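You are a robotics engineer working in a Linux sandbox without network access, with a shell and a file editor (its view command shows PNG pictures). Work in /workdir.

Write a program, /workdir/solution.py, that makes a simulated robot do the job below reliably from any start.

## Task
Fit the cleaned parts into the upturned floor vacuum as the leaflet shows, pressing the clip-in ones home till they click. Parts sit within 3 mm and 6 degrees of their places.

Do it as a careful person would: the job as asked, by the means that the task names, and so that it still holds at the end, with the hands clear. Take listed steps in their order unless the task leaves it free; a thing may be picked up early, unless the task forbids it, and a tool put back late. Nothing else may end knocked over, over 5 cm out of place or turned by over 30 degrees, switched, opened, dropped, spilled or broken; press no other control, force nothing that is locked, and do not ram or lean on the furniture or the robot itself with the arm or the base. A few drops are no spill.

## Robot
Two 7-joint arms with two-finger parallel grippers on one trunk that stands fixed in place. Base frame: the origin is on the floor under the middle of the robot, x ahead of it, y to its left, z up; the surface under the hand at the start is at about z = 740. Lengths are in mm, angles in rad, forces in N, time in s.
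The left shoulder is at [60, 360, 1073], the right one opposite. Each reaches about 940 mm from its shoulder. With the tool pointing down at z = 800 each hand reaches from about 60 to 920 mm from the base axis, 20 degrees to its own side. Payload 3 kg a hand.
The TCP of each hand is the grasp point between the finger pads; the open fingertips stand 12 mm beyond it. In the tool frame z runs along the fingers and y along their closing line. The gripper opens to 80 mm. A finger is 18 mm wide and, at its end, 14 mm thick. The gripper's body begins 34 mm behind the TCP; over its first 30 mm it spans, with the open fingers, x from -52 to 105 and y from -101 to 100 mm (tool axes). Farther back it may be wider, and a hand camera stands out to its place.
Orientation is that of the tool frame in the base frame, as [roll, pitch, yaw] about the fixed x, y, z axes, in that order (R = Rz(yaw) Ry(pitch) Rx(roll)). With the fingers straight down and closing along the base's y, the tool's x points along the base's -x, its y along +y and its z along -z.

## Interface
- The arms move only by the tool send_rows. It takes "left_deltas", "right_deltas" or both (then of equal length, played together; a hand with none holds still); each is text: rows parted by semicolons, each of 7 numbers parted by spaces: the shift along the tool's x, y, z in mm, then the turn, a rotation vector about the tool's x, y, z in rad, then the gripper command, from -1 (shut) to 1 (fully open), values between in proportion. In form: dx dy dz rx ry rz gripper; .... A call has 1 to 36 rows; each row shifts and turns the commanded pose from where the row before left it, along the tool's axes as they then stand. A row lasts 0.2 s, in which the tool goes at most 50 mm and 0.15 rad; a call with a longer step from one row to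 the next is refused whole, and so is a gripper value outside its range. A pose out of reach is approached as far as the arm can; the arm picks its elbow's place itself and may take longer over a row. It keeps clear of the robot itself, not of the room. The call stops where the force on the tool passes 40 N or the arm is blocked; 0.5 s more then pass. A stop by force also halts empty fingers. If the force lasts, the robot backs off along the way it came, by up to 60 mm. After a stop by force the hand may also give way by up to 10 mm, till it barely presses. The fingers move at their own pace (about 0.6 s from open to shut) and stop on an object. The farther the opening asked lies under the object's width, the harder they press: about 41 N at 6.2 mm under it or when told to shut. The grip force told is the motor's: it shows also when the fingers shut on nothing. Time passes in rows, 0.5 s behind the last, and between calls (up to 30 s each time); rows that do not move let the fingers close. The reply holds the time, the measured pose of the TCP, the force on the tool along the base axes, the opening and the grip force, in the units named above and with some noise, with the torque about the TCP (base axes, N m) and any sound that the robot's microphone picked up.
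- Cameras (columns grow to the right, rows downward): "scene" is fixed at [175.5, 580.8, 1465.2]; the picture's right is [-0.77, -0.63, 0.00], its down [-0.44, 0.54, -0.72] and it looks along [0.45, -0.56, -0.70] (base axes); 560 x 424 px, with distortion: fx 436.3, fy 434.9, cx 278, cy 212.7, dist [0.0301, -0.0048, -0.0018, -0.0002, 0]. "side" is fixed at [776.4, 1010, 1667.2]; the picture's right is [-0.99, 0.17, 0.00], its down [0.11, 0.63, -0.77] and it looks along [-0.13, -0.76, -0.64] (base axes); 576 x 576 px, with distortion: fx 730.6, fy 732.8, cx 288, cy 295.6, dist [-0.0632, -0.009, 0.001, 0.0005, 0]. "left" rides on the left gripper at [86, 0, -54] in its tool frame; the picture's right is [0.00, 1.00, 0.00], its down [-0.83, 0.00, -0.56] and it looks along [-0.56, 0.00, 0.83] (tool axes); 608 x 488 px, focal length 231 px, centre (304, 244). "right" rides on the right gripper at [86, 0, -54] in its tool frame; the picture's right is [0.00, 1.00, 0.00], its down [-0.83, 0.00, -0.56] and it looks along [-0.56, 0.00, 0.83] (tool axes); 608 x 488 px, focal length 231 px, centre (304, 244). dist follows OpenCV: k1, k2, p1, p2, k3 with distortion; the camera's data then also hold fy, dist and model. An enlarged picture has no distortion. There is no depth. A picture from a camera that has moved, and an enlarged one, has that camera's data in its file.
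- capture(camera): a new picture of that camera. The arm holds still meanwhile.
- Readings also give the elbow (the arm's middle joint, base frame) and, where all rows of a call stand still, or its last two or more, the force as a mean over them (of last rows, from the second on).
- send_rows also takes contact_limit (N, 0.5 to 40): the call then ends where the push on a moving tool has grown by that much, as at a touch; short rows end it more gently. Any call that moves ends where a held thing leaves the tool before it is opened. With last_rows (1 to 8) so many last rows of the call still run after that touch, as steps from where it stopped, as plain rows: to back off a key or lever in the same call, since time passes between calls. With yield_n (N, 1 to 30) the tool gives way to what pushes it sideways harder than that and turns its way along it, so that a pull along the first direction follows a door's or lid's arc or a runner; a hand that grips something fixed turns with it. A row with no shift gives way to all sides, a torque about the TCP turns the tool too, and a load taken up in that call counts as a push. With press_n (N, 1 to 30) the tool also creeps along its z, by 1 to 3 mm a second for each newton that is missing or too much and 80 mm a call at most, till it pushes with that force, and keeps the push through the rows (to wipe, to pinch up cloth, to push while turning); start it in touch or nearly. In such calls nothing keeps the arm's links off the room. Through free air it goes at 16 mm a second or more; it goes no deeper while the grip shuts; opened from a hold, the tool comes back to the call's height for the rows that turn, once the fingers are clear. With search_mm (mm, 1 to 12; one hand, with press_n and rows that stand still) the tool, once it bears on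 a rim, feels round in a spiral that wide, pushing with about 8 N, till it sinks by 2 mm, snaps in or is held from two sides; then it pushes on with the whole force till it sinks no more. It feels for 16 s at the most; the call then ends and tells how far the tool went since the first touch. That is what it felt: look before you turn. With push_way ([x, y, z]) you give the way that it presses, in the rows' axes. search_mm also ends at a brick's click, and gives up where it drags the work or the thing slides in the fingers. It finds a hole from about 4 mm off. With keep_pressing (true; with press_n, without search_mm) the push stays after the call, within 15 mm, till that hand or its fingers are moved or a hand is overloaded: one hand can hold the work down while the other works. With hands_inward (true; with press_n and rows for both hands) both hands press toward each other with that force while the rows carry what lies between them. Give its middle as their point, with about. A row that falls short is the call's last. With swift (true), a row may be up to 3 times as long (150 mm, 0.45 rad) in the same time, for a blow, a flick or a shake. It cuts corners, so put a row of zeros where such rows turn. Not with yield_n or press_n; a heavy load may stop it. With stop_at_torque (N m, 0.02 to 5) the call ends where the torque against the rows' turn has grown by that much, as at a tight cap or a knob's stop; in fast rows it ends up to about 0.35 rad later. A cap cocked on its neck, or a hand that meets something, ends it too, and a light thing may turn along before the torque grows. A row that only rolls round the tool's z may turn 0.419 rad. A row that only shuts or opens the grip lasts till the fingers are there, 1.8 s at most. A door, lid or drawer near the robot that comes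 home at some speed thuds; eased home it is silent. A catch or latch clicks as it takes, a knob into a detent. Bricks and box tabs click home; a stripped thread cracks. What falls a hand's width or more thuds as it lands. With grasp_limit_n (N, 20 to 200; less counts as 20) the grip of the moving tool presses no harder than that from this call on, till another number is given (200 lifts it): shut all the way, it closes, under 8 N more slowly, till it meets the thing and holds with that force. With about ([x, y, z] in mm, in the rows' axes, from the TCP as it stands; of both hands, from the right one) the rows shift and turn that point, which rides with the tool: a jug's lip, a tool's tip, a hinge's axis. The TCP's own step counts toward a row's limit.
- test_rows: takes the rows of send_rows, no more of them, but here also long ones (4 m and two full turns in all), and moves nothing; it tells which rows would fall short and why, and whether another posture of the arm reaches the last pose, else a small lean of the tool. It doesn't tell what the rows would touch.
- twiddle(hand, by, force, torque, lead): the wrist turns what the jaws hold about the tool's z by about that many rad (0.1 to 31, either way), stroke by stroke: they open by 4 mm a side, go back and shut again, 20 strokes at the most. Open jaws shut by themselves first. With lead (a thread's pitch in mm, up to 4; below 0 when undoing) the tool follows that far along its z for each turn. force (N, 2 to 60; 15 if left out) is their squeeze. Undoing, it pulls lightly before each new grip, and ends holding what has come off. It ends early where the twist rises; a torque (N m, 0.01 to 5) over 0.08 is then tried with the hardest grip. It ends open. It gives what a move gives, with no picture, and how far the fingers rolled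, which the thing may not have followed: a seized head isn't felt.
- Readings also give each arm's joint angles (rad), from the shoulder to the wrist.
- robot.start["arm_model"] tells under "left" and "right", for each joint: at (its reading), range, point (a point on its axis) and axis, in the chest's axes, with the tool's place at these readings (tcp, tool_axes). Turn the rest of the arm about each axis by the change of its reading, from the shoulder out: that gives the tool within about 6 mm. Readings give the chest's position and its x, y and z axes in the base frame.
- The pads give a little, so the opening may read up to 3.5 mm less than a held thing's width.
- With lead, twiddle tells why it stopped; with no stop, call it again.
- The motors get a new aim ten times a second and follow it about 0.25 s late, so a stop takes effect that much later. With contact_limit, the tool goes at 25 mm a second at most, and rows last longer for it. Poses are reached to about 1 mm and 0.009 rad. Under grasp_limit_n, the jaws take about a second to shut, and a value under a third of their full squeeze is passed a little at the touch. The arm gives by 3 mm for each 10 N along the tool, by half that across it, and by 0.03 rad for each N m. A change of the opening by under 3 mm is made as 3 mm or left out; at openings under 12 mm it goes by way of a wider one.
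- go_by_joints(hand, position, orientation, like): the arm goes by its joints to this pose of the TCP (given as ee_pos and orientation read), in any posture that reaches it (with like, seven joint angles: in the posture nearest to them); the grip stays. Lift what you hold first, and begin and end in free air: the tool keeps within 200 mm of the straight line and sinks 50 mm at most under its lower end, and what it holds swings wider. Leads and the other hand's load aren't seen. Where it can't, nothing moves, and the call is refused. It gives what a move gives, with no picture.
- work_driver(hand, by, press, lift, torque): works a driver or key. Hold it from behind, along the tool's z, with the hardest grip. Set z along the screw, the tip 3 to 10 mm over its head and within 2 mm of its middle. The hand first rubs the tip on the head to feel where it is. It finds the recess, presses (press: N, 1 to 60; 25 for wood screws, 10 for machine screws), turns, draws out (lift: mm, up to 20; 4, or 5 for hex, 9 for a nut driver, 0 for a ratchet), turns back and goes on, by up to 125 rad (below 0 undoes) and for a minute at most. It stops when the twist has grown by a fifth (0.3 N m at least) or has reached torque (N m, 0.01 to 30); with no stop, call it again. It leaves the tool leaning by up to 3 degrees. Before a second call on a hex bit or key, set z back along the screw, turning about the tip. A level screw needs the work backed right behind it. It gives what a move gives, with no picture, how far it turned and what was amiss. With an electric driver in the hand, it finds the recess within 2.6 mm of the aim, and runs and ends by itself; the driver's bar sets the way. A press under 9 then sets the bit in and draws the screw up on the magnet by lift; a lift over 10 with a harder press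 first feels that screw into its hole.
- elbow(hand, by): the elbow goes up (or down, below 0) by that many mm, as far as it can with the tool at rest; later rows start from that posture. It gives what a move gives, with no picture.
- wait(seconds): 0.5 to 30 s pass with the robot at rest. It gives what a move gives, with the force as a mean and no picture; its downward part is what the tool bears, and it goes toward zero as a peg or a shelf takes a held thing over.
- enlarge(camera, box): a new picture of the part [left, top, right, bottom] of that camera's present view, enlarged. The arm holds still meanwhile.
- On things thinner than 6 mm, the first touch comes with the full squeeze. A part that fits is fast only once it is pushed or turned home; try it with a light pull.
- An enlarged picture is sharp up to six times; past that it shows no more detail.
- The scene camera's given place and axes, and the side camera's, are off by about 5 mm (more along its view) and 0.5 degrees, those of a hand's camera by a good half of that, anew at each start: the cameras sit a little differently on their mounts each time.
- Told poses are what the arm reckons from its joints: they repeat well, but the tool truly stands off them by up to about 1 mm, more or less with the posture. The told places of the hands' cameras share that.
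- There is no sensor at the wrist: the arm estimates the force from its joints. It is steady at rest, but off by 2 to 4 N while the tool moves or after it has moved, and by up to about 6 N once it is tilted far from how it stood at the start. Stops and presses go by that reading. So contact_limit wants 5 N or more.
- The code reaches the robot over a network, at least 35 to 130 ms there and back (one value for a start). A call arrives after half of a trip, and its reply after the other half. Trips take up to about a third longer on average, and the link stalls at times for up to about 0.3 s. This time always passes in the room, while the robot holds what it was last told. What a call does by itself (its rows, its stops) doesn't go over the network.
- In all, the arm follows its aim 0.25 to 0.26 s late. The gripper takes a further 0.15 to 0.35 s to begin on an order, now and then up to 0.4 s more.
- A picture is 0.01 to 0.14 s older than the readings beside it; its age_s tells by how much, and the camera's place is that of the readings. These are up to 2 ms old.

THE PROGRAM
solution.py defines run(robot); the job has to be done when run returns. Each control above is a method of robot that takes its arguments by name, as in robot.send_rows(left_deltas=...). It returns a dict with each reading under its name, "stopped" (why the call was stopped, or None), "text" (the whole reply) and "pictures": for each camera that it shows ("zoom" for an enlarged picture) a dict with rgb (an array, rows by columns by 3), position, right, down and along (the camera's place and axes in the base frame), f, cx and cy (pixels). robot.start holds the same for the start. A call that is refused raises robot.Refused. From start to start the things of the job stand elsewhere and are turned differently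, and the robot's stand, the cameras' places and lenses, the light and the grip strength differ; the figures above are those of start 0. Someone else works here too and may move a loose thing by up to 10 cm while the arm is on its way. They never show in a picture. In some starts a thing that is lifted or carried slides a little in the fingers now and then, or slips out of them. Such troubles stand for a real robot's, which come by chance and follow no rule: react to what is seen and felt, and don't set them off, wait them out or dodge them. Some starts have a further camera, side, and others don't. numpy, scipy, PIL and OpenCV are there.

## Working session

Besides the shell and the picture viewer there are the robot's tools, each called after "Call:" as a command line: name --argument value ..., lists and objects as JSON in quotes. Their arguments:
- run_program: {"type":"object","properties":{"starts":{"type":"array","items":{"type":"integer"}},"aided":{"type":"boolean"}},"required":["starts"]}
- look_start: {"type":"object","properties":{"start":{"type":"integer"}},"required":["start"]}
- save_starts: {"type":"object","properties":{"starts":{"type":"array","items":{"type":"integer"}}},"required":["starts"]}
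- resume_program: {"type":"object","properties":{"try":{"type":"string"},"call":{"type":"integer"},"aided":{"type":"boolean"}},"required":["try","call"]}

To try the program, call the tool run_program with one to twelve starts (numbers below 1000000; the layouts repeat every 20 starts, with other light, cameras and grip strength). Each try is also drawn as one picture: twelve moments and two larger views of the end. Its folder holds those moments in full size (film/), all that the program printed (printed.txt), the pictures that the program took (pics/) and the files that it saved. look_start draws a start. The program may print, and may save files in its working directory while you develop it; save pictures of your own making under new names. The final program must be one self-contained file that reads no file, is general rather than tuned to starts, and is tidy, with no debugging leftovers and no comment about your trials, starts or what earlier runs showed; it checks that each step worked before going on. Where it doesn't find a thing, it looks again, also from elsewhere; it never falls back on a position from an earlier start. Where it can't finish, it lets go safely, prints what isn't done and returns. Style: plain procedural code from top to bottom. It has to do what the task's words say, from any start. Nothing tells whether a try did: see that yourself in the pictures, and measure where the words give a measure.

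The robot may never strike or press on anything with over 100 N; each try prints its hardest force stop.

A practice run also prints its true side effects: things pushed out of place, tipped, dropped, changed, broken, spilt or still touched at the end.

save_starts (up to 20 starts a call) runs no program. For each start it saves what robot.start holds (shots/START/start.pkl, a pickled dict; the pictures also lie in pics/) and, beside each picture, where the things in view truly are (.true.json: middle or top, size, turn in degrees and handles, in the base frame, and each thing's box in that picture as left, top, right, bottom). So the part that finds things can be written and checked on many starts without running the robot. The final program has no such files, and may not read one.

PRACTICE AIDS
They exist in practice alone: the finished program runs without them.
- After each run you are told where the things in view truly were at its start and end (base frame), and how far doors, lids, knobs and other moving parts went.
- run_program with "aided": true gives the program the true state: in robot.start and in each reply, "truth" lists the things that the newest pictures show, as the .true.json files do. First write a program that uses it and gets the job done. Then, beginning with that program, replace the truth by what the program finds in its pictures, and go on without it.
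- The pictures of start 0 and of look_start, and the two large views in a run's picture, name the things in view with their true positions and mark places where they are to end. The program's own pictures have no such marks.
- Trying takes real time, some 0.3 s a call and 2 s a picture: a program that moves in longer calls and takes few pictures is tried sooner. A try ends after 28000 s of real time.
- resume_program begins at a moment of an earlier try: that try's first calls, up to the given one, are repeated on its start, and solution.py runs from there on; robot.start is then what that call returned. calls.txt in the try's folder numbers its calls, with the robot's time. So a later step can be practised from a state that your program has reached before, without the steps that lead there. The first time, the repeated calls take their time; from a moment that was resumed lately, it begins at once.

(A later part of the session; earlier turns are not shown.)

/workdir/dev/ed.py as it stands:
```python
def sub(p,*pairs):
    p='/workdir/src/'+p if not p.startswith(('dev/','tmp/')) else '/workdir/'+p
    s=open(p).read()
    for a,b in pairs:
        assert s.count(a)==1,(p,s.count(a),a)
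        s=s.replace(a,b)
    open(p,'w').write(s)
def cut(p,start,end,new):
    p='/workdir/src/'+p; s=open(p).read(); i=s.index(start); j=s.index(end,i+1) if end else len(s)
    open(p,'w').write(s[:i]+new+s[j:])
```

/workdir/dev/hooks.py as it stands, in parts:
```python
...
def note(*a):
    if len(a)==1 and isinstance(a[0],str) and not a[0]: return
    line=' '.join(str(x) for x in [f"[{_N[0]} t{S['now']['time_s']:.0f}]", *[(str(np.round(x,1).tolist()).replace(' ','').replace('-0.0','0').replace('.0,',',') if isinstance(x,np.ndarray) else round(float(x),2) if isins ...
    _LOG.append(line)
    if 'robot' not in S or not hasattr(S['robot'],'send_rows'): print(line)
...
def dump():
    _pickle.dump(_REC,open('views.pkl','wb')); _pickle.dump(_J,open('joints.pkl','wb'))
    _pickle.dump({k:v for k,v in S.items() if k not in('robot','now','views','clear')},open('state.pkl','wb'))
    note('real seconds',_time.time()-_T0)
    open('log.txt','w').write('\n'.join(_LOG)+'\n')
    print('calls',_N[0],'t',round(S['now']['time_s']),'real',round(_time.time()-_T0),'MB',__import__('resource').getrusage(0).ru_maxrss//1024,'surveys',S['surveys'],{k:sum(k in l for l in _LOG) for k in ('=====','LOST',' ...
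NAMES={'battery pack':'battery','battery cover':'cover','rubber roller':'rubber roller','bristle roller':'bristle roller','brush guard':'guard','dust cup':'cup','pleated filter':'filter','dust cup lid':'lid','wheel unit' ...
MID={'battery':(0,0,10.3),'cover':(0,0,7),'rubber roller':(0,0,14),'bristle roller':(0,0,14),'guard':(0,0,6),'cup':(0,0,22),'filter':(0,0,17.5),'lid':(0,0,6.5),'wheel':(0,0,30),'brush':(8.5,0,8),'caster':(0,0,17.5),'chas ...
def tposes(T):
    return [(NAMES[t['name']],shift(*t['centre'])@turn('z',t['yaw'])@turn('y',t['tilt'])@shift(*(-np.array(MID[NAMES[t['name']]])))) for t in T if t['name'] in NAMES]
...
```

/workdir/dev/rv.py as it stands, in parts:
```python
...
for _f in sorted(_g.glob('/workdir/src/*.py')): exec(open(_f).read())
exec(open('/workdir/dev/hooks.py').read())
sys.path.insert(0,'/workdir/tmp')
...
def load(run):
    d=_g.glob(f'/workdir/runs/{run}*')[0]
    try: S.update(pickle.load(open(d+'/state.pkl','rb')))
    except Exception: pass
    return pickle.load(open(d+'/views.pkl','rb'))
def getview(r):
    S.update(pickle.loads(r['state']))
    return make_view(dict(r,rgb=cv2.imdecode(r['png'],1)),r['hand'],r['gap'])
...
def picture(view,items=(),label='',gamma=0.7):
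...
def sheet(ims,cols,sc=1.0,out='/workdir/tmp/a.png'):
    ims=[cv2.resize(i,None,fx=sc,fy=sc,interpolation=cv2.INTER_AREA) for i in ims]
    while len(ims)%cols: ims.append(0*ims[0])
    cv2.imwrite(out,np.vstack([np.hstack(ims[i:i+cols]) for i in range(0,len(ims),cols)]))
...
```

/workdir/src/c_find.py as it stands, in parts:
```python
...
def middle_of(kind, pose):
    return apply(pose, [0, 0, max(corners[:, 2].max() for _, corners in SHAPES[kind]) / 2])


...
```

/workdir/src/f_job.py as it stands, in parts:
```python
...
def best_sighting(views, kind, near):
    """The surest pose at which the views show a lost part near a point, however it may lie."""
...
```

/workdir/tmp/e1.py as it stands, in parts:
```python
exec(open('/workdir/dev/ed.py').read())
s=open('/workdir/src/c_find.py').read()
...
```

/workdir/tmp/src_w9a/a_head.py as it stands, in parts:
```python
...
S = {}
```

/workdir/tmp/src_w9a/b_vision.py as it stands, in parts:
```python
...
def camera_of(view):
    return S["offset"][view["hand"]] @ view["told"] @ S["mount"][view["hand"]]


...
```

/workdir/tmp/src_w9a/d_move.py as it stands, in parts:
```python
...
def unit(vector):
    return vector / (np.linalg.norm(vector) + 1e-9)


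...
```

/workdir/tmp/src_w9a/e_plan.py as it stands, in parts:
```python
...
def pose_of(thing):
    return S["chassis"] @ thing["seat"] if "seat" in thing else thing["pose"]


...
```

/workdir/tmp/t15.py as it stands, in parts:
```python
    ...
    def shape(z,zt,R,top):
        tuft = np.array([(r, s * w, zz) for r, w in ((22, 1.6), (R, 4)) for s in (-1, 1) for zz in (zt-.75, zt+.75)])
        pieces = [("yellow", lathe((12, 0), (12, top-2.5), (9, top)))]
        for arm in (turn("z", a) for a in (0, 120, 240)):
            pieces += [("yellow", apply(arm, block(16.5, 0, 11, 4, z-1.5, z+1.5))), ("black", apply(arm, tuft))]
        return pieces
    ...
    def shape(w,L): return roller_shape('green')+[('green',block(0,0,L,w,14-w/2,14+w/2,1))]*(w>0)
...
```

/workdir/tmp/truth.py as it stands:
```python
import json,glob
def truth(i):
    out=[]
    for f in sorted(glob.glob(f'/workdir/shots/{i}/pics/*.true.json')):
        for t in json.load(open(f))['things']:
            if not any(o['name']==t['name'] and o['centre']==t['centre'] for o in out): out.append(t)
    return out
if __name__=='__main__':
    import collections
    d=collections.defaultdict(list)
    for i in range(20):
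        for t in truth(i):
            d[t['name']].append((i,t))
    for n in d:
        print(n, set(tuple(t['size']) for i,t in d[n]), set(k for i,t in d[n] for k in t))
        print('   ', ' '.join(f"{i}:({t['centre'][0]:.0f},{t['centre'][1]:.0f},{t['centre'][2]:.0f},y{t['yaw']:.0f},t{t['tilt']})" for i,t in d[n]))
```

Call:
run_program --starts '[180,181,183,184,185,187,189]' --aided true

```text
start 180: the program crashed; ended at 2027 s after 1233 calls; force stops 1, the hardest at 40 N; side effects: none; picture: runs/035_start180/film.png
truly, at the start (base frame, mm): floor vacuum chassis middle [650.0, -17.0, 773.0], turned -88.0 degrees; bristle roller middle [520.0, 329.0, 754.0], turned -116.0 degrees; rubber roller middle [448.0, -6.0, 754.0], turned -97.0 degrees; battery pack middle [667.0, -227.0, 750.0], turned -119.0 degrees; dust cup middle [553.0, -234.0, 762.0], turned 68.0 degrees; pleated filter middle [499.0, -426.0, 757.0], turned 80.0 degrees; brush guard middle [680.0, 235.0, 746.0], turned -80.0 degrees; wheel unit middle [511.0, 195.0, 755.0], turned -24.0 degrees; wheel unit middle [795.0, 328.0, 755.0], turned -30.0 degrees; battery cover middle [687.0, -348.0, 747.0], turned -75.0 degrees; ball caster middle [462.0, -351.0, 752.0], turned -58.0 degrees; corner brush middle [770.0, -225.0, 748.0], turned -66.0 degrees; corner brush middle [834.0, -359.0, 748.0], turned -94.0 degrees; dust cup lid middle [459.0, -182.0, 746.0], turned -94.0 degrees; caster stand middle [599.0, -355.0, 749.0], turned -90.0 degrees; trigger head middle [577.0, -495.0, 772.0], turned 0.0 degrees
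truly, at the end (base frame, mm): floor vacuum chassis middle [650.0, -18.0, 773.0], turned -89.0 degrees; bristle roller middle [643.0, -17.0, 785.0], turned 91.0 degrees; rubber roller middle [675.0, -17.0, 785.0], turned -89.0 degrees; battery pack middle [587.0, -18.0, 784.0], turned -89.0 degrees; dust cup middle [735.0, -16.0, 784.0], turned -89.0 degrees; pleated filter middle [736.0, -51.0, 783.0], turned -89.0 degrees; brush guard middle [658.0, -17.0, 801.0], turned -89.0 degrees; wheel unit middle [656.0, 87.0, 794.0], turned -89.0 degrees; wheel unit middle [661.0, -121.0, 794.0], turned 91.0 degrees; battery cover middle [586.0, -19.0, 802.0], turned -89.0 degrees; ball caster middle [537.0, -20.0, 803.0], turned -35.0 degrees; corner brush middle [652.0, -35.0, 809.0], turned -67.0 degrees; corner brush middle [575.0, -110.0, 806.0], turned -89.0 degrees; dust cup lid middle [735.0, -16.0, 809.0], turned -89.0 degrees
failed steps [12]
Traceback (most recent call last):
  File "solution.py", line 1941, in run
    finally: dump()
             ~~~~^^
  File "solution.py", line 1907, in dump
    _pickle.dump({k:v for k,v in S.items() if k not in('robot','now','views','clear')},open('state.pkl','wb'))
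    ~~~~~~~~~~~~^^^^^^^^^^^^^^^^^^^^^^^^^^^^^^^^^^^^^^^^^^^^^^^^^^^^^^^^^^^^^^^^^^^^^^^^^^^^^^^^^^^^^^^^^^^^^^
AttributeError: Can't get local object 'tumbled_guesses.<locals>.score'

start 181: the program crashed; ended at 2031 s after 1239 calls; force stops 1, the hardest at 40 N; side effects: none; picture: runs/035_start181/film.png
truly, at the start (base frame, mm): floor vacuum chassis middle [522.0, 166.0, 773.0], turned -91.0 degrees; bristle roller middle [315.0, 171.0, 754.0], turned -97.0 degrees; rubber roller middle [362.0, 347.0, 754.0], turned -169.0 degrees; battery pack middle [539.0, -31.0, 750.0], turned -87.0 degrees; dust cup middle [371.0, -77.0, 762.0], turned -91.0 degrees; pleated filter middle [305.0, -166.0, 757.0], turned 174.0 degrees; brush guard middle [478.0, 440.0, 746.0], turned 178.0 degrees; wheel unit middle [632.0, 422.0, 755.0], turned -67.0 degrees; wheel unit middle [337.0, 438.0, 755.0], turned -30.0 degrees; battery cover middle [543.0, -215.0, 747.0], turned -95.0 degrees; ball caster middle [292.0, -81.0, 752.0], turned 113.0 degrees; corner brush middle [632.0, -33.0, 748.0], turned -62.0 degrees; corner brush middle [719.0, -188.0, 748.0], turned 123.0 degrees; dust cup lid middle [463.0, -62.0, 746.0], turned -96.0 degrees; red label bottle middle [529.0, -350.0, 800.0], turned -90.0 degrees; caster stand middle [449.0, -205.0, 749.0], turned -90.0 degrees
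truly, at the end (base frame, mm): floor vacuum chassis middle [522.0, 166.0, 773.0], turned -91.0 degrees; bristle roller middle [514.0, 167.0, 785.0], turned -92.0 degrees; rubber roller middle [547.0, 166.0, 785.0], turned 89.0 degrees; battery pack middle [459.0, 168.0, 784.0], turned -91.0 degrees; dust cup middle [607.0, 165.0, 784.0], turned -91.0 degrees; pleated filter middle [607.0, 129.0, 783.0], turned -92.0 degrees; brush guard middle [530.0, 166.0, 801.0], turned 89.0 degrees; wheel unit middle [533.0, 270.0, 794.0], turned -91.0 degrees; wheel unit middle [528.0, 62.0, 794.0], turned 89.0 degrees; battery cover middle [458.0, 167.0, 802.0], turned -91.0 degrees; ball caster middle [377.0, 209.0, 752.0], turned -117.0 degrees; corner brush middle [454.0, 254.0, 806.0], turned 29.0 degrees; corner brush middle [450.0, 90.0, 806.0], turned 29.0 degrees; dust cup lid middle [607.0, 165.0, 809.0], turned -91.0 degrees
failed steps [10]
Traceback (most recent call last):
  File "solution.py", line 1941, in run
    finally: dump()
             ~~~~^^
  File "solution.py", line 1907, in dump
    _pickle.dump({k:v for k,v in S.items() if k not in('robot','now','views','clear')},open('state.pkl','wb'))
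    ~~~~~~~~~~~~^^^^^^^^^^^^^^^^^^^^^^^^^^^^^^^^^^^^^^^^^^^^^^^^^^^^^^^^^^^^^^^^^^^^^^^^^^^^^^^^^^^^^^^^^^^^^^
AttributeError: Can't get local object 'tumbled_guesses.<locals>.score'

start 183: the program crashed; ended at 1755 s after 1103 calls; force stops 1, the hardest at 40 N; side effects: none; picture: runs/035_start183/film.png
truly, at the start (base frame, mm): floor vacuum chassis middle [416.0, 87.0, 773.0], turned 0.0 degrees; bristle roller middle [339.0, 393.0, 754.0], turned 130.0 degrees; rubber roller middle [444.0, 379.0, 754.0], turned -87.0 degrees; battery pack middle [607.0, 8.0, 750.0], turned -1.0 degrees; dust cup middle [380.0, -169.0, 762.0], turned -90.0 degrees; pleated filter middle [318.0, -117.0, 757.0], turned 6.0 degrees; brush guard middle [524.0, 365.0, 746.0], turned -90.0 degrees; wheel unit middle [611.0, 161.0, 755.0], turned -78.0 degrees; wheel unit middle [625.0, 294.0, 755.0], turned -25.0 degrees; battery cover middle [548.0, -236.0, 747.0], turned -81.0 degrees; ball caster middle [460.0, -311.0, 752.0], turned 145.0 degrees; corner brush middle [619.0, -104.0, 748.0], turned -70.0 degrees; corner brush middle [740.0, -239.0, 748.0], turned -150.0 degrees; dust cup lid middle [452.0, -131.0, 746.0], turned -92.0 degrees; red label bottle middle [529.0, -400.0, 800.0], turned -90.0 degrees; trigger head middle [582.0, -490.0, 772.0], turned 0.0 degrees
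truly, at the end (base frame, mm): floor vacuum chassis middle [416.0, 87.0, 773.0], turned 0.0 degrees; bristle roller middle [416.0, 79.0, 785.0], turned 180.0 degrees; rubber roller middle [416.0, 111.0, 785.0], turned 0.0 degrees; battery pack middle [416.0, 23.0, 784.0], turned -1.0 degrees; dust cup middle [416.0, 172.0, 784.0], turned 0.0 degrees; pleated filter middle [451.0, 172.0, 783.0], turned 0.0 degrees; brush guard middle [416.0, 95.0, 801.0], turned 0.0 degrees; wheel unit middle [312.0, 95.0, 794.0], turned 0.0 degrees; wheel unit middle [520.0, 95.0, 794.0], turned 0.0 degrees; battery cover middle [416.0, 23.0, 802.0], turned 180.0 degrees; ball caster middle [374.0, -58.0, 752.0], turned 144.0 degrees; corner brush middle [493.0, 1.0, 806.0], turned -120.0 degrees; corner brush middle [329.0, 2.0, 806.0], turned -120.0 degrees; dust cup lid middle [416.0, 172.0, 809.0], turned 0.0 degrees; green label bottle middle [444.0, -480.0, 800.0], turned -90.0 degrees
failed steps [10]
Traceback (most recent call last):
  File "solution.py", line 1941, in run
    finally: dump()
             ~~~~^^
  File "solution.py", line 1907, in dump
    _pickle.dump({k:v for k,v in S.items() if k not in('robot','now','views','clear')},open('state.pkl','wb'))
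    ~~~~~~~~~~~~^^^^^^^^^^^^^^^^^^^^^^^^^^^^^^^^^^^^^^^^^^^^^^^^^^^^^^^^^^^^^^^^^^^^^^^^^^^^^^^^^^^^^^^^^^^^^^
AttributeError: Can't get local object 'tumbled_guesses.<locals>.score'

start 184: the program crashed; ended at 1982 s after 1243 calls; force stops 1, the hardest at 40 N; side effects: fv caster on the floor; picture: runs/035_start184/film.png
truly, at the start (base frame, mm): floor vacuum chassis middle [489.0, -60.0, 773.0], turned -90.0 degrees; bristle roller middle [359.0, 236.0, 754.0], turned 105.0 degrees; rubber roller middle [432.0, 207.0, 754.0], turned -87.0 degrees; battery pack middle [564.0, -265.0, 750.0], turned -93.0 degrees; dust cup middle [339.0, -408.0, 762.0], turned 20.0 degrees; pleated filter middle [360.0, -288.0, 757.0], turned -157.0 degrees; brush guard middle [518.0, 246.0, 746.0], turned -84.0 degrees; wheel unit middle [671.0, 221.0, 755.0], turned -148.0 degrees; wheel unit middle [709.0, 343.0, 755.0], turned -20.0 degrees; battery cover middle [543.0, -404.0, 747.0], turned -85.0 degrees; ball caster middle [623.0, -248.0, 752.0], turned -5.0 degrees; corner brush middle [643.0, -334.0, 748.0], turned 103.0 degrees; corner brush middle [779.0, -366.0, 748.0], turned -68.0 degrees; dust cup lid middle [459.0, -279.0, 746.0], turned -88.0 degrees; caster stand middle [449.0, -405.0, 749.0], turned -90.0 degrees; trigger head middle [427.0, -545.0, 772.0], turned 0.0 degrees
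truly, at the end (base frame, mm): floor vacuum chassis middle [489.0, -60.0, 773.0], turned -90.0 degrees; bristle roller middle [481.0, -60.0, 785.0], turned 90.0 degrees; rubber roller middle [513.0, -59.0, 785.0], turned -90.0 degrees; dust cup middle [574.0, -59.0, 784.0], turned -90.0 degrees; pleated filter middle [575.0, -94.0, 783.0], turned -90.0 degrees; brush guard middle [497.0, -60.0, 801.0], turned -90.0 degrees; wheel unit middle [497.0, -164.0, 794.0], turned 90.0 degrees; wheel unit middle [496.0, 44.0, 794.0], turned -89.0 degrees; battery cover middle [425.0, -60.0, 802.0], turned -90.0 degrees; corner brush middle [506.0, -102.0, 806.0], turned 103.0 degrees; corner brush middle [779.0, -366.0, 748.0], turned -68.0 degrees; dust cup lid middle [574.0, -59.0, 809.0], turned -90.0 degrees; green label bottle middle [444.0, -630.0, 800.0], turned -90.0 degrees; trigger head middle [427.0, -545.0, 772.0], turned 0.0 degrees
failed steps [10, 11, 12]
Traceback (most recent call last):
  File "solution.py", line 1941, in run
    finally: dump()
             ~~~~^^
  File "solution.py", line 1907, in dump
    _pickle.dump({k:v for k,v in S.items() if k not in('robot','now','views','clear')},open('state.pkl','wb'))
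    ~~~~~~~~~~~~^^^^^^^^^^^^^^^^^^^^^^^^^^^^^^^^^^^^^^^^^^^^^^^^^^^^^^^^^^^^^^^^^^^^^^^^^^^^^^^^^^^^^^^^^^^^^^
AttributeError: Can't get local object 'tumbled_guesses.<locals>.score'

start 185: the program crashed; ended at 1888 s after 1198 calls; force stops 0; side effects: none; picture: runs/035_start185/film.png
truly, at the start (base frame, mm): floor vacuum chassis middle [426.0, 106.0, 773.0], turned -168.0 degrees; bristle roller middle [411.0, 400.0, 754.0], turned -81.0 degrees; rubber roller middle [480.0, 366.0, 754.0], turned -90.0 degrees; battery pack middle [651.0, 48.0, 750.0], turned 6.0 degrees; dust cup middle [370.0, -161.0, 762.0], turned -65.0 degrees; pleated filter middle [523.0, -323.0, 757.0], turned 112.0 degrees; brush guard middle [624.0, 418.0, 746.0], turned 15.0 degrees; wheel unit middle [655.0, 145.0, 755.0], turned -141.0 degrees; wheel unit middle [789.0, 399.0, 755.0], turned 7.0 degrees; battery cover middle [615.0, -268.0, 747.0], turned -93.0 degrees; ball caster middle [794.0, -180.0, 752.0], turned 42.0 degrees; corner brush middle [667.0, -124.0, 748.0], turned -178.0 degrees; corner brush middle [714.0, -236.0, 748.0], turned 3.0 degrees; dust cup lid middle [525.0, -129.0, 746.0], turned 5.0 degrees; caster stand middle [499.0, -255.0, 749.0], turned -90.0 degrees; red label bottle middle [579.0, -400.0, 800.0], turned -90.0 degrees
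truly, at the end (base frame, mm): floor vacuum chassis middle [427.0, 106.0, 773.0], turned -168.0 degrees; bristle roller middle [425.0, 114.0, 785.0], turned 12.0 degrees; rubber roller middle [432.0, 82.0, 785.0], turned 12.0 degrees; battery pack middle [414.0, 169.0, 784.0], turned 12.0 degrees; dust cup middle [443.0, 22.0, 784.0], turned -168.0 degrees; pleated filter middle [409.0, 16.0, 783.0], turned 12.0 degrees; brush guard middle [428.0, 98.0, 801.0], turned 12.0 degrees; wheel unit middle [530.0, 119.0, 794.0], turned -168.0 degrees; wheel unit middle [326.0, 77.0, 794.0], turned 12.0 degrees; battery cover middle [413.0, 168.0, 802.0], turned 12.0 degrees; ball caster middle [568.0, 4.0, 752.0], turned 147.0 degrees; corner brush middle [336.0, 159.0, 806.0], turned -48.0 degrees; corner brush middle [496.0, 193.0, 806.0], turned -48.0 degrees; dust cup lid middle [443.0, 22.0, 809.0], turned -168.0 degrees
failed steps [10]
Traceback (most recent call last):
  File "solution.py", line 1941, in run
    finally: dump()
             ~~~~^^
  File "solution.py", line 1907, in dump
    _pickle.dump({k:v for k,v in S.items() if k not in('robot','now','views','clear')},open('state.pkl','wb'))
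    ~~~~~~~~~~~~^^^^^^^^^^^^^^^^^^^^^^^^^^^^^^^^^^^^^^^^^^^^^^^^^^^^^^^^^^^^^^^^^^^^^^^^^^^^^^^^^^^^^^^^^^^^^^
AttributeError: Can't get local object 'tumbled_guesses.<locals>.score'

start 187: the program crashed; ended at 4225 s after 2534 calls; force stops 3, the hardest at 45 N; side effects: none; picture: runs/035_start187/film.png
truly, at the start (base frame, mm): floor vacuum chassis middle [470.0, -69.0, 773.0], turned 178.0 degrees; bristle roller middle [451.0, 203.0, 754.0], turned -77.0 degrees; rubber roller middle [365.0, 231.0, 754.0], turned 89.0 degrees; battery pack middle [569.0, -327.0, 750.0], turned -141.0 degrees; dust cup middle [424.0, -285.0, 762.0], turned -90.0 degrees; pleated filter middle [353.0, -289.0, 757.0], turned -68.0 degrees; brush guard middle [558.0, 245.0, 746.0], turned 82.0 degrees; wheel unit middle [818.0, 216.0, 755.0], turned -92.0 degrees; wheel unit middle [678.0, 123.0, 755.0], turned 153.0 degrees; battery cover middle [624.0, -436.0, 747.0], turned 81.0 degrees; ball caster middle [649.0, -284.0, 752.0], turned -79.0 degrees; corner brush middle [678.0, -199.0, 748.0], turned -10.0 degrees; corner brush middle [744.0, -397.0, 748.0], turned -15.0 degrees; dust cup lid middle [369.0, -420.0, 746.0], turned -42.0 degrees; caster stand middle [499.0, -405.0, 749.0], turned -90.0 degrees; trigger head middle [477.0, -545.0, 772.0], turned 0.0 degrees
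truly, at the end (base frame, mm): floor vacuum chassis middle [366.0, 8.0, 773.0], turned -139.0 degrees; bristle roller middle [361.0, 14.0, 785.0], turned -139.0 degrees; rubber roller middle [382.0, -10.0, 785.0], turned 41.0 degrees; battery pack middle [324.0, 56.0, 784.0], turned -139.0 degrees; dust cup middle [422.0, -56.0, 784.0], turned -139.0 degrees; pleated filter middle [395.0, -78.0, 783.0], turned 41.0 degrees; brush guard middle [371.0, 2.0, 801.0], turned -139.0 degrees; wheel unit middle [293.0, -67.0, 794.0], turned 41.0 degrees; wheel unit middle [455.0, 64.0, 793.0], turned -139.0 degrees; battery cover middle [324.0, 56.0, 802.0], turned -139.0 degrees; ball caster middle [672.0, 250.0, 752.0], turned -151.0 degrees; corner brush middle [375.0, 128.0, 806.0], turned 101.0 degrees; corner brush middle [595.0, -66.0, 748.0], turned -133.0 degrees; dust cup lid middle [422.0, -56.0, 809.0], turned -139.0 degrees; green label bottle middle [494.0, -630.0, 800.0], turned -90.0 degrees; trigger head middle [477.0, -545.0, 772.0], turned 0.0 degrees
failed steps [9, 10, 11]
Traceback (most recent call last):
  File "solution.py", line 1941, in run
    finally: dump()
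             ~~~~^^
  File "solution.py", line 1907, in dump
    _pickle.dump({k:v for k,v in S.items() if k not in('robot','now','views','clear')},open('state.pkl','wb'))
    ~~~~~~~~~~~~^^^^^^^^^^^^^^^^^^^^^^^^^^^^^^^^^^^^^^^^^^^^^^^^^^^^^^^^^^^^^^^^^^^^^^^^^^^^^^^^^^^^^^^^^^^^^^
AttributeError: Can't get local object 'tumbled_guesses.<locals>.score'

start 189: the program crashed; ended at 1859 s after 1176 calls; force stops 0; side effects: none; picture: runs/035_start189/film.png
truly, at the start (base frame, mm): floor vacuum chassis middle [502.0, 86.0, 773.0], turned -87.0 degrees; bristle roller middle [355.0, 443.0, 754.0], turned -27.0 degrees; rubber roller middle [299.0, 150.0, 754.0], turned 81.0 degrees; battery pack middle [618.0, -102.0, 750.0], turned -172.0 degrees; dust cup middle [374.0, -135.0, 762.0], turned -90.0 degrees; pleated filter middle [299.0, -231.0, 757.0], turned -18.0 degrees; brush guard middle [506.0, 345.0, 746.0], turned -83.0 degrees; wheel unit middle [689.0, 420.0, 755.0], turned -10.0 degrees; wheel unit middle [621.0, 296.0, 755.0], turned 149.0 degrees; battery cover middle [543.0, -261.0, 747.0], turned -83.0 degrees; ball caster middle [538.0, -138.0, 752.0], turned 106.0 degrees; corner brush middle [279.0, -56.0, 748.0], turned -151.0 degrees; corner brush middle [732.0, -206.0, 748.0], turned -162.0 degrees; dust cup lid middle [454.0, -140.0, 746.0], turned -90.0 degrees; red label bottle middle [529.0, -400.0, 800.0], turned -90.0 degrees; caster stand middle [449.0, -255.0, 749.0], turned -90.0 degrees
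truly, at the end (base frame, mm): floor vacuum chassis middle [503.0, 86.0, 773.0], turned -87.0 degrees; bristle roller middle [495.0, 86.0, 785.0], turned -86.0 degrees; rubber roller middle [527.0, 87.0, 785.0], turned 93.0 degrees; battery pack middle [438.0, 81.0, 784.0], turned -87.0 degrees; dust cup middle [588.0, 90.0, 784.0], turned -87.0 degrees; pleated filter middle [590.0, 54.0, 783.0], turned 94.0 degrees; brush guard middle [511.0, 86.0, 801.0], turned -87.0 degrees; wheel unit middle [505.0, 190.0, 794.0], turned -87.0 degrees; wheel unit middle [517.0, -18.0, 794.0], turned -87.0 degrees; battery cover middle [439.0, 82.0, 802.0], turned -86.0 degrees; ball caster middle [390.0, 79.0, 803.0], turned -162.0 degrees; corner brush middle [422.0, 3.0, 806.0], turned 153.0 degrees; corner brush middle [427.0, 168.0, 806.0], turned 33.0 degrees; dust cup lid middle [588.0, 90.0, 809.0], turned -86.0 degrees; green label bottle middle [444.0, -480.0, 800.0], turned -90.0 degrees
failed steps []
Traceback (most recent call last):
  File "solution.py", line 1941, in run
    finally: dump()
             ~~~~^^
  File "solution.py", line 1907, in dump
    _pickle.dump({k:v for k,v in S.items() if k not in('robot','now','views','clear')},open('state.pkl','wb'))
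    ~~~~~~~~~~~~^^^^^^^^^^^^^^^^^^^^^^^^^^^^^^^^^^^^^^^^^^^^^^^^^^^^^^^^^^^^^^^^^^^^^^^^^^^^^^^^^^^^^^^^^^^^^^
AttributeError: Can't get local object 'tumbled_guesses.<locals>.score'
```

```bash
cd /workdir; cat > tmp/e.py <<'E'
exec(open('/workdir/dev/ed.py').read())
sub('dev/hooks.py',
("""    _pickle.dump({k:v for k,v in S.items() if k not in('robot','now','views','clear')},open('state.pkl','wb'))
    note('real seconds',_time.time()-_T0)
    open('log.txt','w').write('\\n'.join(_LOG)+'\\n')
""","""    note('real seconds',_time.time()-_T0)
    open('log.txt','w').write('\\n'.join(_LOG)+'\\n')
    _pickle.dump({k:v for k,v in S.items() if k not in('robot','now','views','clear','search','found')},open('state.pkl','wb'))
"""))
E
python3 tmp/e.py; for s in 180 181 183 184 185 187 189; do cp runs/034_start$s/state.pkl runs/035_start$s/state.pkl; done
cat > tmp/tr.py <<'E'
# true track of a kind through an aided run, with what the program believed
exec(open('/workdir/dev/rv.py').read())
R=load(sys.argv[1]); kinds=sys.argv[2].split(','); lo=int(sys.argv[3]) if len(sys.argv)>3 else 0; last=None
for r in R:
    if r['call']<lo: continue
    st=pickle.loads(r['state']); S.update(st)
    T=sorted((NAMES[u['name']][:2],*[int(round(x/2)*2) for x in u['centre']],int(u['tilt'])) for u in r['truth'] or [] if NAMES.get(u['name']) in kinds)
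    B=sorted((t['kind'][:2],*middle_of(t['kind'],pose_of(t)).round().astype(int).tolist(),'S'*('seat' in t)+'A'*('astray' in t)) for t in st['things'] if t['kind'] in kinds)
    if (T and last and T!=last[0]) or not last or B!=last[1]:
        print(r['call'],'T',' '.join(','.join(map(str,t)) for t in T),'| B',' '.join(','.join(map(str,t)) for t in B)); last=(T or (last and last[0]),B)
E
for s in 181 183 185; do echo == $s; python3 tmp/tr.py 035_start$s caster 500; done
```

```text
== 181
507 T ca,292,-80,752,90 | B ca,293,-81,752,
725 T ca,292,-80,752,90 | B ca,293,-80,752,
744 T ca,376,208,752,90 | B 
841 T ca,376,208,752,90 | B ca,379,210,752,
== 183
504 T ca,460,-312,752,90 | B ca,458,-311,752,
684 T ca,460,-312,752,90 | B ca,459,-310,752,
689 T ca,548,346,836,90 | B ca,459,-310,752,
701 T ca,544,350,752,90 | B ca,546,346,752,
708 T ca,544,350,752,90 | B ca,543,351,752,
724 T ca,460,-92,752,90 | B 
744 T ca,460,-92,752,90 | B ca,460,-92,752,
766 T ca,348,-68,758,180 | B 
806 T ca,348,-68,758,180 | B ca,348,-67,754,A
824 T ca,374,-58,752,61 | B 
917 T ca,374,-58,752,61 | B ca,374,-56,752,
== 185
502 T ca,794,-180,752,90 | B ca,794,-179,753,
806 T ca,524,-124,840,90 | B ca,794,-179,753,
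822 T ca,528,-128,752,90 | B ca,524,-124,753,
830 T ca,528,-128,752,90 | B ca,526,-124,753,
845 T ca,464,-226,754,126 | B 
917 T ca,464,-226,754,126 | B ca,465,-220,753,
929 T ca,464,-226,754,126 | B ca,465,-226,753,
937 T ca,464,-226,754,126 | B ca,465,-224,753,
954 T ca,568,4,752,61 | B 
1026 T ca,568,4,752,61 | B ca,568,7,753,
```

```bash
cd /workdir; cat > tmp/fa.py <<'E'
# replays find_again groups: fa.py RUN kind from to
exec(open('/workdir/dev/rv.py').read())
R=[r for r in load(sys.argv[1]) if int(sys.argv[3])<=r['call']<=int(sys.argv[4])]; kind=sys.argv[2]; ims=[]
print([(r['call'],int(r['f'])) for r in R])
R=[r for r in R if r['f']>240]
for i in range(0,len(R)-3,4):
    V=[getview(r) for r in R[i:i+4]]; S['truth']=[u for r in R[i:i+4] for u in r['truth'] or []][::-1]; S['truth']=list({u['name']+str(u['centre']):u for u in S['truth']}.values())
    A=np.zeros((3,3)); b=np.zeros(3)
    for v in V:
        c=camera_of(v); d=unit(c[:3,:3]@np.r_[(np.array(v['rgb'].shape[1::-1])/2-v['centre'])/v['f'],1]); P=np.eye(3)-np.outer(d,d); A+=P; b+=P@c[:3,3]
    near=np.linalg.solve(A,b); print(R[i]['call'],near.round(),end=' '); best_sighting(V,kind,near)
    ims+=[picture(v,[(kind,S['found'][0]['pose'],(0,0,255))] if S['found'] else [],r['call']) for v,r in zip(V,R[i:i+4])]
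sheet(ims,4,0.55)
E
OMP_NUM_THREADS=1 python3 tmp/fa.py 035_start181 caster 738 845
```

```text
[(744, 380), (747, 417), (751, 437), (755, 418), (758, 230), (761, 230), (764, 230), (767, 230), (770, 230), (773, 230), (779, 230), (782, 230), (785, 230), (788, 230), (791, 230), (794, 230), (797, 230), (800, 230), (803, 230), (806, 230), (809, 230), (812, 230), (817, 230), (820, 230), (823, 230), (826, 230), (829, 230), (832, 230), (841, 929)]
744 [405. 130. 710.] [0 t0] again caster 4 [(0.59, False), (0.42, True), (0.41, True)] at [378, 210, 752] tilt 90 TRUE [377, 209, 752] tilt 90
```

```bash
cd /workdir; cat dev/sim.py | cut -c1-220; python3 tmp/tr.py 035_start187 wheel,chassis 400 | cut -c1-150 | head -50
```

```text
# offline planning over recorded surveys:  sim.py layout... [rand N]
exec(open('/workdir/dev/rv.py').read())
import os,time,re
note=lambda *a:None
def scene(lay):
    f=f'/workdir/tmp/scene{lay}.pkl'
    if not os.path.exists(f):
        runs=[d for d in sorted(_g.glob('/workdir/runs/*_start*')) if int(d.split('start')[1])%20==lay and os.path.exists(d+'/views.pkl') and d.split('/')[-1][:3] in('011','012') or d.split('/')[-1][:3]>='016' and int(d.
        if not runs: return False
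        R=load(runs[0].split('/')[-1])[:12]; views=[getview(r) for r in R]
        S['offset']=dict.fromkeys(HANDS,np.eye(4)); S['mount']=dict.fromkeys(HANDS,np.eye(4)); S.update(table=740.,things=[]); S['mat']=find_mat(views)
        T=tposes(truth(lay)); ch=[p for k,p in T if k=='chassis'][0]; S['chassis']=ch
        for h in HANDS:
            q,_,_=fit_outline([v for v in views if v['hand']==h],chassis_outline,lambda q,v:(ch,v['told']@nudge(q)),[3,3,3,.4,.4,.4],(7,5,3,2)); S['mount'][h]=nudge(q)
        S['things']=[{'kind':k,'pose':p} for k,p in T if k!='chassis']; S['clutter']=map_clutter(views)
        pickle.dump({k:S[k] for k in ('table','mat','chassis','things','clutter','shoulder')},open(f,'wb'))
    S.update(pickle.load(open(f,'rb'))); S['front'],S['back']=np.sort(PLAN[S['mat']>0][:,0])[[0,-1]]; S.update(active='left',failed=[],opening=dict.fromkeys(HANDS,40.)); return True
def workable(plans):
    return min(plans,key=lambda p:p['cost']) if plans else None
def shuffle(rng):
    loose=S['things']; S['things']=[]
    for t in sorted(loose,key=lambda t:-footprint(pieces_at(t['kind'],t['pose'])).sum()):
        maps=height_maps()
        for _ in range(200):
            p=shift(*rng.uniform(-70,70,2))@t['pose']; c=middle_of(t['kind'],p)*[1,1,0]; p=shift(*c)@turn('z',rng.uniform(0,360))@shift(*-c)@p
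            pts=apply(p,outline_points(t['kind']))
            if headroom(maps['body'],pts)>-2 and headroom(-cv2.dilate(S['mat'],disc(4)).astype(float),pts*[1,1,0])>0.5: t['pose']=p; break
        S['things'].append(t)
def simulate():
    out=[]
    for step in STEPS:
        for n in range(10):
            plan=next_move(step[0])
            if plan is None: return out+['NO PLAN '+step[0]]
            t=plan['thing']; S['active']=plan['hand']
            if plan['seated']:
                t['seat']=inverse(S['chassis'])@plan['goal']
                if plan['cost']>13: out.append(f"{t['kind'][:4]}={plan['cost']:.0f}")
                break
            t.update(pose=plan['goal'],shifted=t.get('shifted',0)+1); out.append(f"{t['kind'][:4]}{'' if t['kind']==step[0] else '@'+step[0][:4]}{'~' if 'drag' in plan else '>'}{plan['cost']:.0f}"+f"[{plan['goal'][0,3]-S
        else: return out+['LOOP']
    return out
if os.environ.get('NORESCUE'): rescue=lambda l:None
if __name__=='__main__':
  for a in sys.argv[1:]:
    lay,_,seed=a.partition(':'); t0=time.time()
    if not scene(int(lay)): continue
    if seed: shuffle(np.random.default_rng(int(seed)))
    print(a,' '.join(simulate()),f'({time.time()-t0:.0f}s)',flush=True)
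426 T ch,470,-68,772,0 wh,678,124,756,90 wh,818,216,756,90 | B wh,678,122,755, wh,818,215,755,
492 T ch,470,-68,772,0 wh,676,124,756,90 wh,818,216,756,90 | B wh,678,122,755, wh,818,215,755,
500 T ch,470,-68,772,0 wh,524,214,856,0 wh,818,216,756,90 | B wh,678,122,755, wh,818,215,755,
509 T ch,470,-68,772,0 wh,524,216,770,0 wh,818,216,756,90 | B wh,524,214,770, wh,818,215,755,
531 T ch,470,-68,772,0 wh,574,-88,802,90 wh,818,216,756,90 | B wh,818,215,755,
560 T ch,470,-68,772,0 wh,574,-88,802,90 wh,818,216,756,90 | B 
603 T ch,470,-68,772,0 wh,574,-88,802,90 wh,818,216,756,90 | B wh,818,215,755,
700 T ch,470,-68,772,0 wh,574,-88,802,90 wh,818,216,756,90 | B wh,818,216,755,
704 T ch,470,-68,772,0 wh,574,-88,802,90 wh,718,244,840,90 | B wh,818,216,755,
716 T ch,470,-68,772,0 wh,574,-88,802,90 wh,718,244,756,90 | B wh,718,244,755,
723 T ch,470,-68,772,0 wh,574,-88,802,90 wh,716,244,756,90 | B wh,718,245,755,
731 T ch,470,-68,772,0 wh,574,-88,802,90 wh,620,156,856,0 | B wh,718,245,755,
740 T ch,470,-68,772,0 wh,574,-88,802,90 wh,620,156,770,0 | B wh,620,154,770,
747 T ch,470,-68,772,0 wh,574,-88,802,90 wh,620,156,770,0 | B wh,620,155,770,
751 T ch,470,-68,772,0 wh,572,-92,802,179 wh,576,-80,862,1 | B wh,620,155,770,
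760 T ch,470,-68,772,0 wh,572,-90,794,162 wh,574,-84,856,15 | B wh,620,155,770,
761 T ch,470,-68,772,0 wh,572,-88,794,162 wh,574,-84,856,15 | B wh,620,155,770,
769 T ch,470,-68,772,0 wh,572,-86,794,166 wh,576,-80,860,3 | B wh,620,155,770,
778 T ch,470,-68,772,0 wh,572,-84,794,168 wh,574,-80,860,4 | B wh,620,155,770,
787 T ch,470,-68,772,0 wh,574,-84,794,167 wh,620,156,856,4 | B wh,620,155,770,
796 T ch,470,-68,772,0 wh,574,-84,794,167 wh,624,156,770,0 | B wh,620,155,770,
803 T ch,470,-68,772,0 wh,574,-84,794,167 wh,624,156,770,0 | B wh,624,155,770,
807 T ch,470,-68,772,0 wh,572,-84,802,179 wh,578,-80,862,1 | B wh,624,155,770,
808 T ch,470,-68,772,0 wh,574,-84,802,179 wh,578,-80,862,1 | B wh,624,155,770,
816 T ch,470,-68,772,0 wh,572,-90,794,162 wh,576,-84,856,14 | B wh,624,155,770,
825 T ch,470,-68,772,0 wh,572,-90,794,162 wh,574,-80,856,12 | B wh,624,155,770,
834 T ch,472,-70,772,0 wh,572,-90,794,161 wh,574,-80,856,14 | B wh,624,155,770,
843 T ch,472,-70,772,0 wh,574,-88,794,155 wh,624,156,856,15 | B wh,624,155,770,
856 T ch,472,-70,772,0 wh,574,-88,794,155 wh,616,156,770,0 | B wh,624,155,770,
862 T ch,472,-70,772,0 wh,574,-88,794,155 wh,616,156,770,0 | B wh,617,154,770,
873 T ch,472,-70,772,0 wh,368,-74,856,0 wh,574,-88,794,155 | B wh,617,154,770,
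893 T ch,472,-70,772,0 wh,366,-72,794,0 wh,574,-88,794,155 | B wh,367,-74,794,S
1097 T ch,472,-70,772,0 wh,366,-72,794,0 wh,574,-88,794,155 | B wh,367,-74,794,S wh,950,-377,778,A
1119 T ch,464,-54,772,0 wh,360,-64,794,0 wh,568,-64,794,155 | B wh,367,-74,794,S wh,950,-377,778,A
1238 T ch,464,-54,772,0 wh,360,-64,794,0 wh,568,-64,794,155 | B wh,368,-74,794,S wh,950,-377,778,A
1247 T ch,464,-54,772,0 wh,360,-64,794,0 wh,568,-64,794,155 | B wh,367,-74,794,S wh,950,-377,778,A
1313 T ch,464,-54,772,0 wh,360,-66,794,0 wh,568,-64,794,155 | B wh,368,-74,794,S wh,950,-377,778,A
1325 T ch,464,-54,772,0 wh,360,-66,794,0 wh,568,-64,794,155 | B wh,368,-75,794,S wh,950,-377,778,A
1337 T ch,464,-54,772,0 wh,360,-66,794,0 wh,568,-64,794,155 | B wh,367,-74,794,S wh,950,-377,778,A
1421 T ch,464,-54,772,0 wh,360,-66,794,0 wh,568,-64,794,155 | B wh,368,-75,794,S wh,950,-377,778,A
1433 T ch,464,-56,772,0 wh,360,-66,794,0 wh,568,-64,794,155 | B wh,368,-75,794,S wh,950,-377,778,A
1443 T ch,464,-56,772,0 wh,360,-66,794,0 wh,568,-64,794,155 | B wh,368,-74,794,S wh,950,-377,778,A
1455 T ch,462,-56,772,0 wh,360,-66,794,0 wh,568,-64,794,155 | B wh,368,-75,794,S wh,950,-377,778,A
1566 T ch,462,-56,772,0 wh,360,-66,794,0 wh,568,-64,794,155 | B wh,367,-75,794,S wh,950,-377,778,A
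1576 T ch,462,-56,772,0 wh,360,-66,794,0 wh,568,-64,794,155 | B wh,367,-74,794,S wh,950,-377,778,A
1588 T ch,462,-56,772,0 wh,360,-66,794,0 wh,568,-64,794,155 | B wh,367,-75,795,S wh,950,-377,778,A
1603 T ch,462,-56,772,0 wh,360,-66,794,0 wh,568,-64,794,155 | B wh,368,-74,795,S wh,950,-377,778,A
1820 T ch,436,-36,772,0 wh,334,-64,794,0 wh,540,-32,794,154 | B wh,368,-74,795,S wh,950,-377,778,A
1847 T ch,436,-36,772,0 wh,334,-64,794,0 wh,540,-32,794,154 | B wh,368,-74,795,S
1888 T ch,436,-36,772,0 wh,334,-64,794,0 wh,540,-32,794,154 | B wh,335,-65,794,S
```

```bash
cd /workdir; python3 tmp/tr.py 035_start184 caster,brush 600 | cut -c1-170 | head -30;  python3 tmp/tr.py 035_start180 brush 800 | cut -c1-170 | head -30
```

```text
604 T br,644,-334,748,0 br,780,-366,748,0 ca,624,-248,752,90 | B br,644,-343,748, br,775,-359,748, ca,621,-249,752,
732 T br,644,-334,748,0 br,780,-366,748,0 ca,622,-248,752,90 | B br,644,-343,748, br,775,-359,748, ca,622,-248,752,
747 T br,640,-336,748,0 br,780,-366,748,0 ca,608,-358,752,90 | B br,644,-343,748, br,775,-359,748,
775 T br,640,-336,748,0 br,780,-366,748,0 ca,608,-358,752,90 | B 
816 T br,640,-336,748,0 br,780,-366,748,0 ca,608,-358,752,90 | B br,643,-342,748, ca,607,-359,752,
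823 T br,640,-336,748,0 br,780,-366,748,0 ca,608,-358,752,90 | B br,643,-342,748, br,775,-358,748, ca,607,-359,752,
830 T br,640,-336,748,0 br,780,-366,748,0 ca,608,-358,752,90 | B br,643,-342,748, br,775,-358,748, ca,607,-358,752,
834 T br,640,-336,748,0 br,780,-366,748,0 ca,464,228,836,89 | B br,643,-342,748, br,775,-358,748, ca,607,-358,752,
848 T br,640,-336,748,0 br,780,-366,748,0 ca,464,228,752,90 | B br,643,-342,748, br,775,-358,748, ca,464,226,752,
855 T br,640,-336,748,0 br,780,-366,748,0 ca,464,226,752,90 | B br,643,-342,748, br,775,-358,748, ca,463,227,752,
870 T br,640,-336,748,0 br,780,-366,748,0 ca,438,60,810,90 | B br,643,-342,748, br,775,-358,748,
885 T br,640,-336,748,0 br,780,-366,748,0 ca,438,60,810,90 | B br,643,-342,748, br,775,-358,748, ca,437,58,810,A
897 T br,640,-336,748,0 br,780,-366,748,0 ca,438,60,810,90 | B br,643,-342,748, br,775,-358,748, ca,439,55,810,A
908 T br,640,-336,748,0 br,780,-366,748,0 ca,438,60,810,90 | B br,643,-342,748, br,775,-358,748, ca,437,58,810,A
921 T br,640,-336,748,0 br,780,-366,748,0 ca,438,60,810,90 | B br,643,-342,748, br,775,-358,748, ca,440,54,810,A
927 T br,640,-336,748,0 br,780,-366,748,0 ca,438,60,810,90 | B br,643,-342,748, br,775,-358,748, ca,437,59,810,A
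941 T br,640,-336,748,0 br,780,-366,748,0 ca,304,352,12,90 | B br,643,-342,748, br,775,-358,748,
968 T br,640,-336,748,0 br,780,-366,748,0 ca,304,352,12,90 | B 
1009 T br,640,-336,748,0 br,780,-366,748,0 ca,304,352,12,90 | B br,643,-343,748, br,775,-359,748,
1068 T br,640,-336,748,0 br,780,-366,748,0 ca,304,352,12,90 | B br,643,-343,748, br,775,-359,748, ca,552,-150,810,A
1090 T br,506,-102,806,1 br,780,-366,748,0 ca,304,352,12,90 | B br,775,-359,748, ca,552,-150,810,A
1102 T br,506,-102,806,1 br,780,-366,748,0 ca,304,352,12,90 | B 
1145 T br,506,-102,806,1 br,780,-366,748,0 ca,304,352,12,90 | B br,775,-359,748,
806 T br,770,-224,748,0 br,834,-360,748,0 | B br,766,-216,749, br,834,-350,749,
1047 T br,770,-224,748,0 br,834,-360,748,0 | B br,766,-216,749, br,833,-350,749,
1063 T br,748,-180,748,3 br,770,-224,748,0 | B br,766,-216,749,
1078 T br,748,-180,748,3 br,770,-224,748,0 | B br,747,-185,749, br,766,-216,749,
1085 T br,748,-180,748,3 br,770,-224,748,0 | B br,747,-186,749, br,766,-216,749,
1089 T br,572,-110,844,3 br,770,-224,748,0 | B br,747,-186,749, br,766,-216,749,
1110 T br,576,-110,806,0 br,770,-224,748,0 | B br,574,-100,807,S br,766,-216,749,
1133 T br,576,-110,806,0 br,652,-36,808,57 | B br,574,-100,807,S
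1206 T br,576,-110,806,0 br,652,-36,808,57 | B br,573,-100,808,S
```

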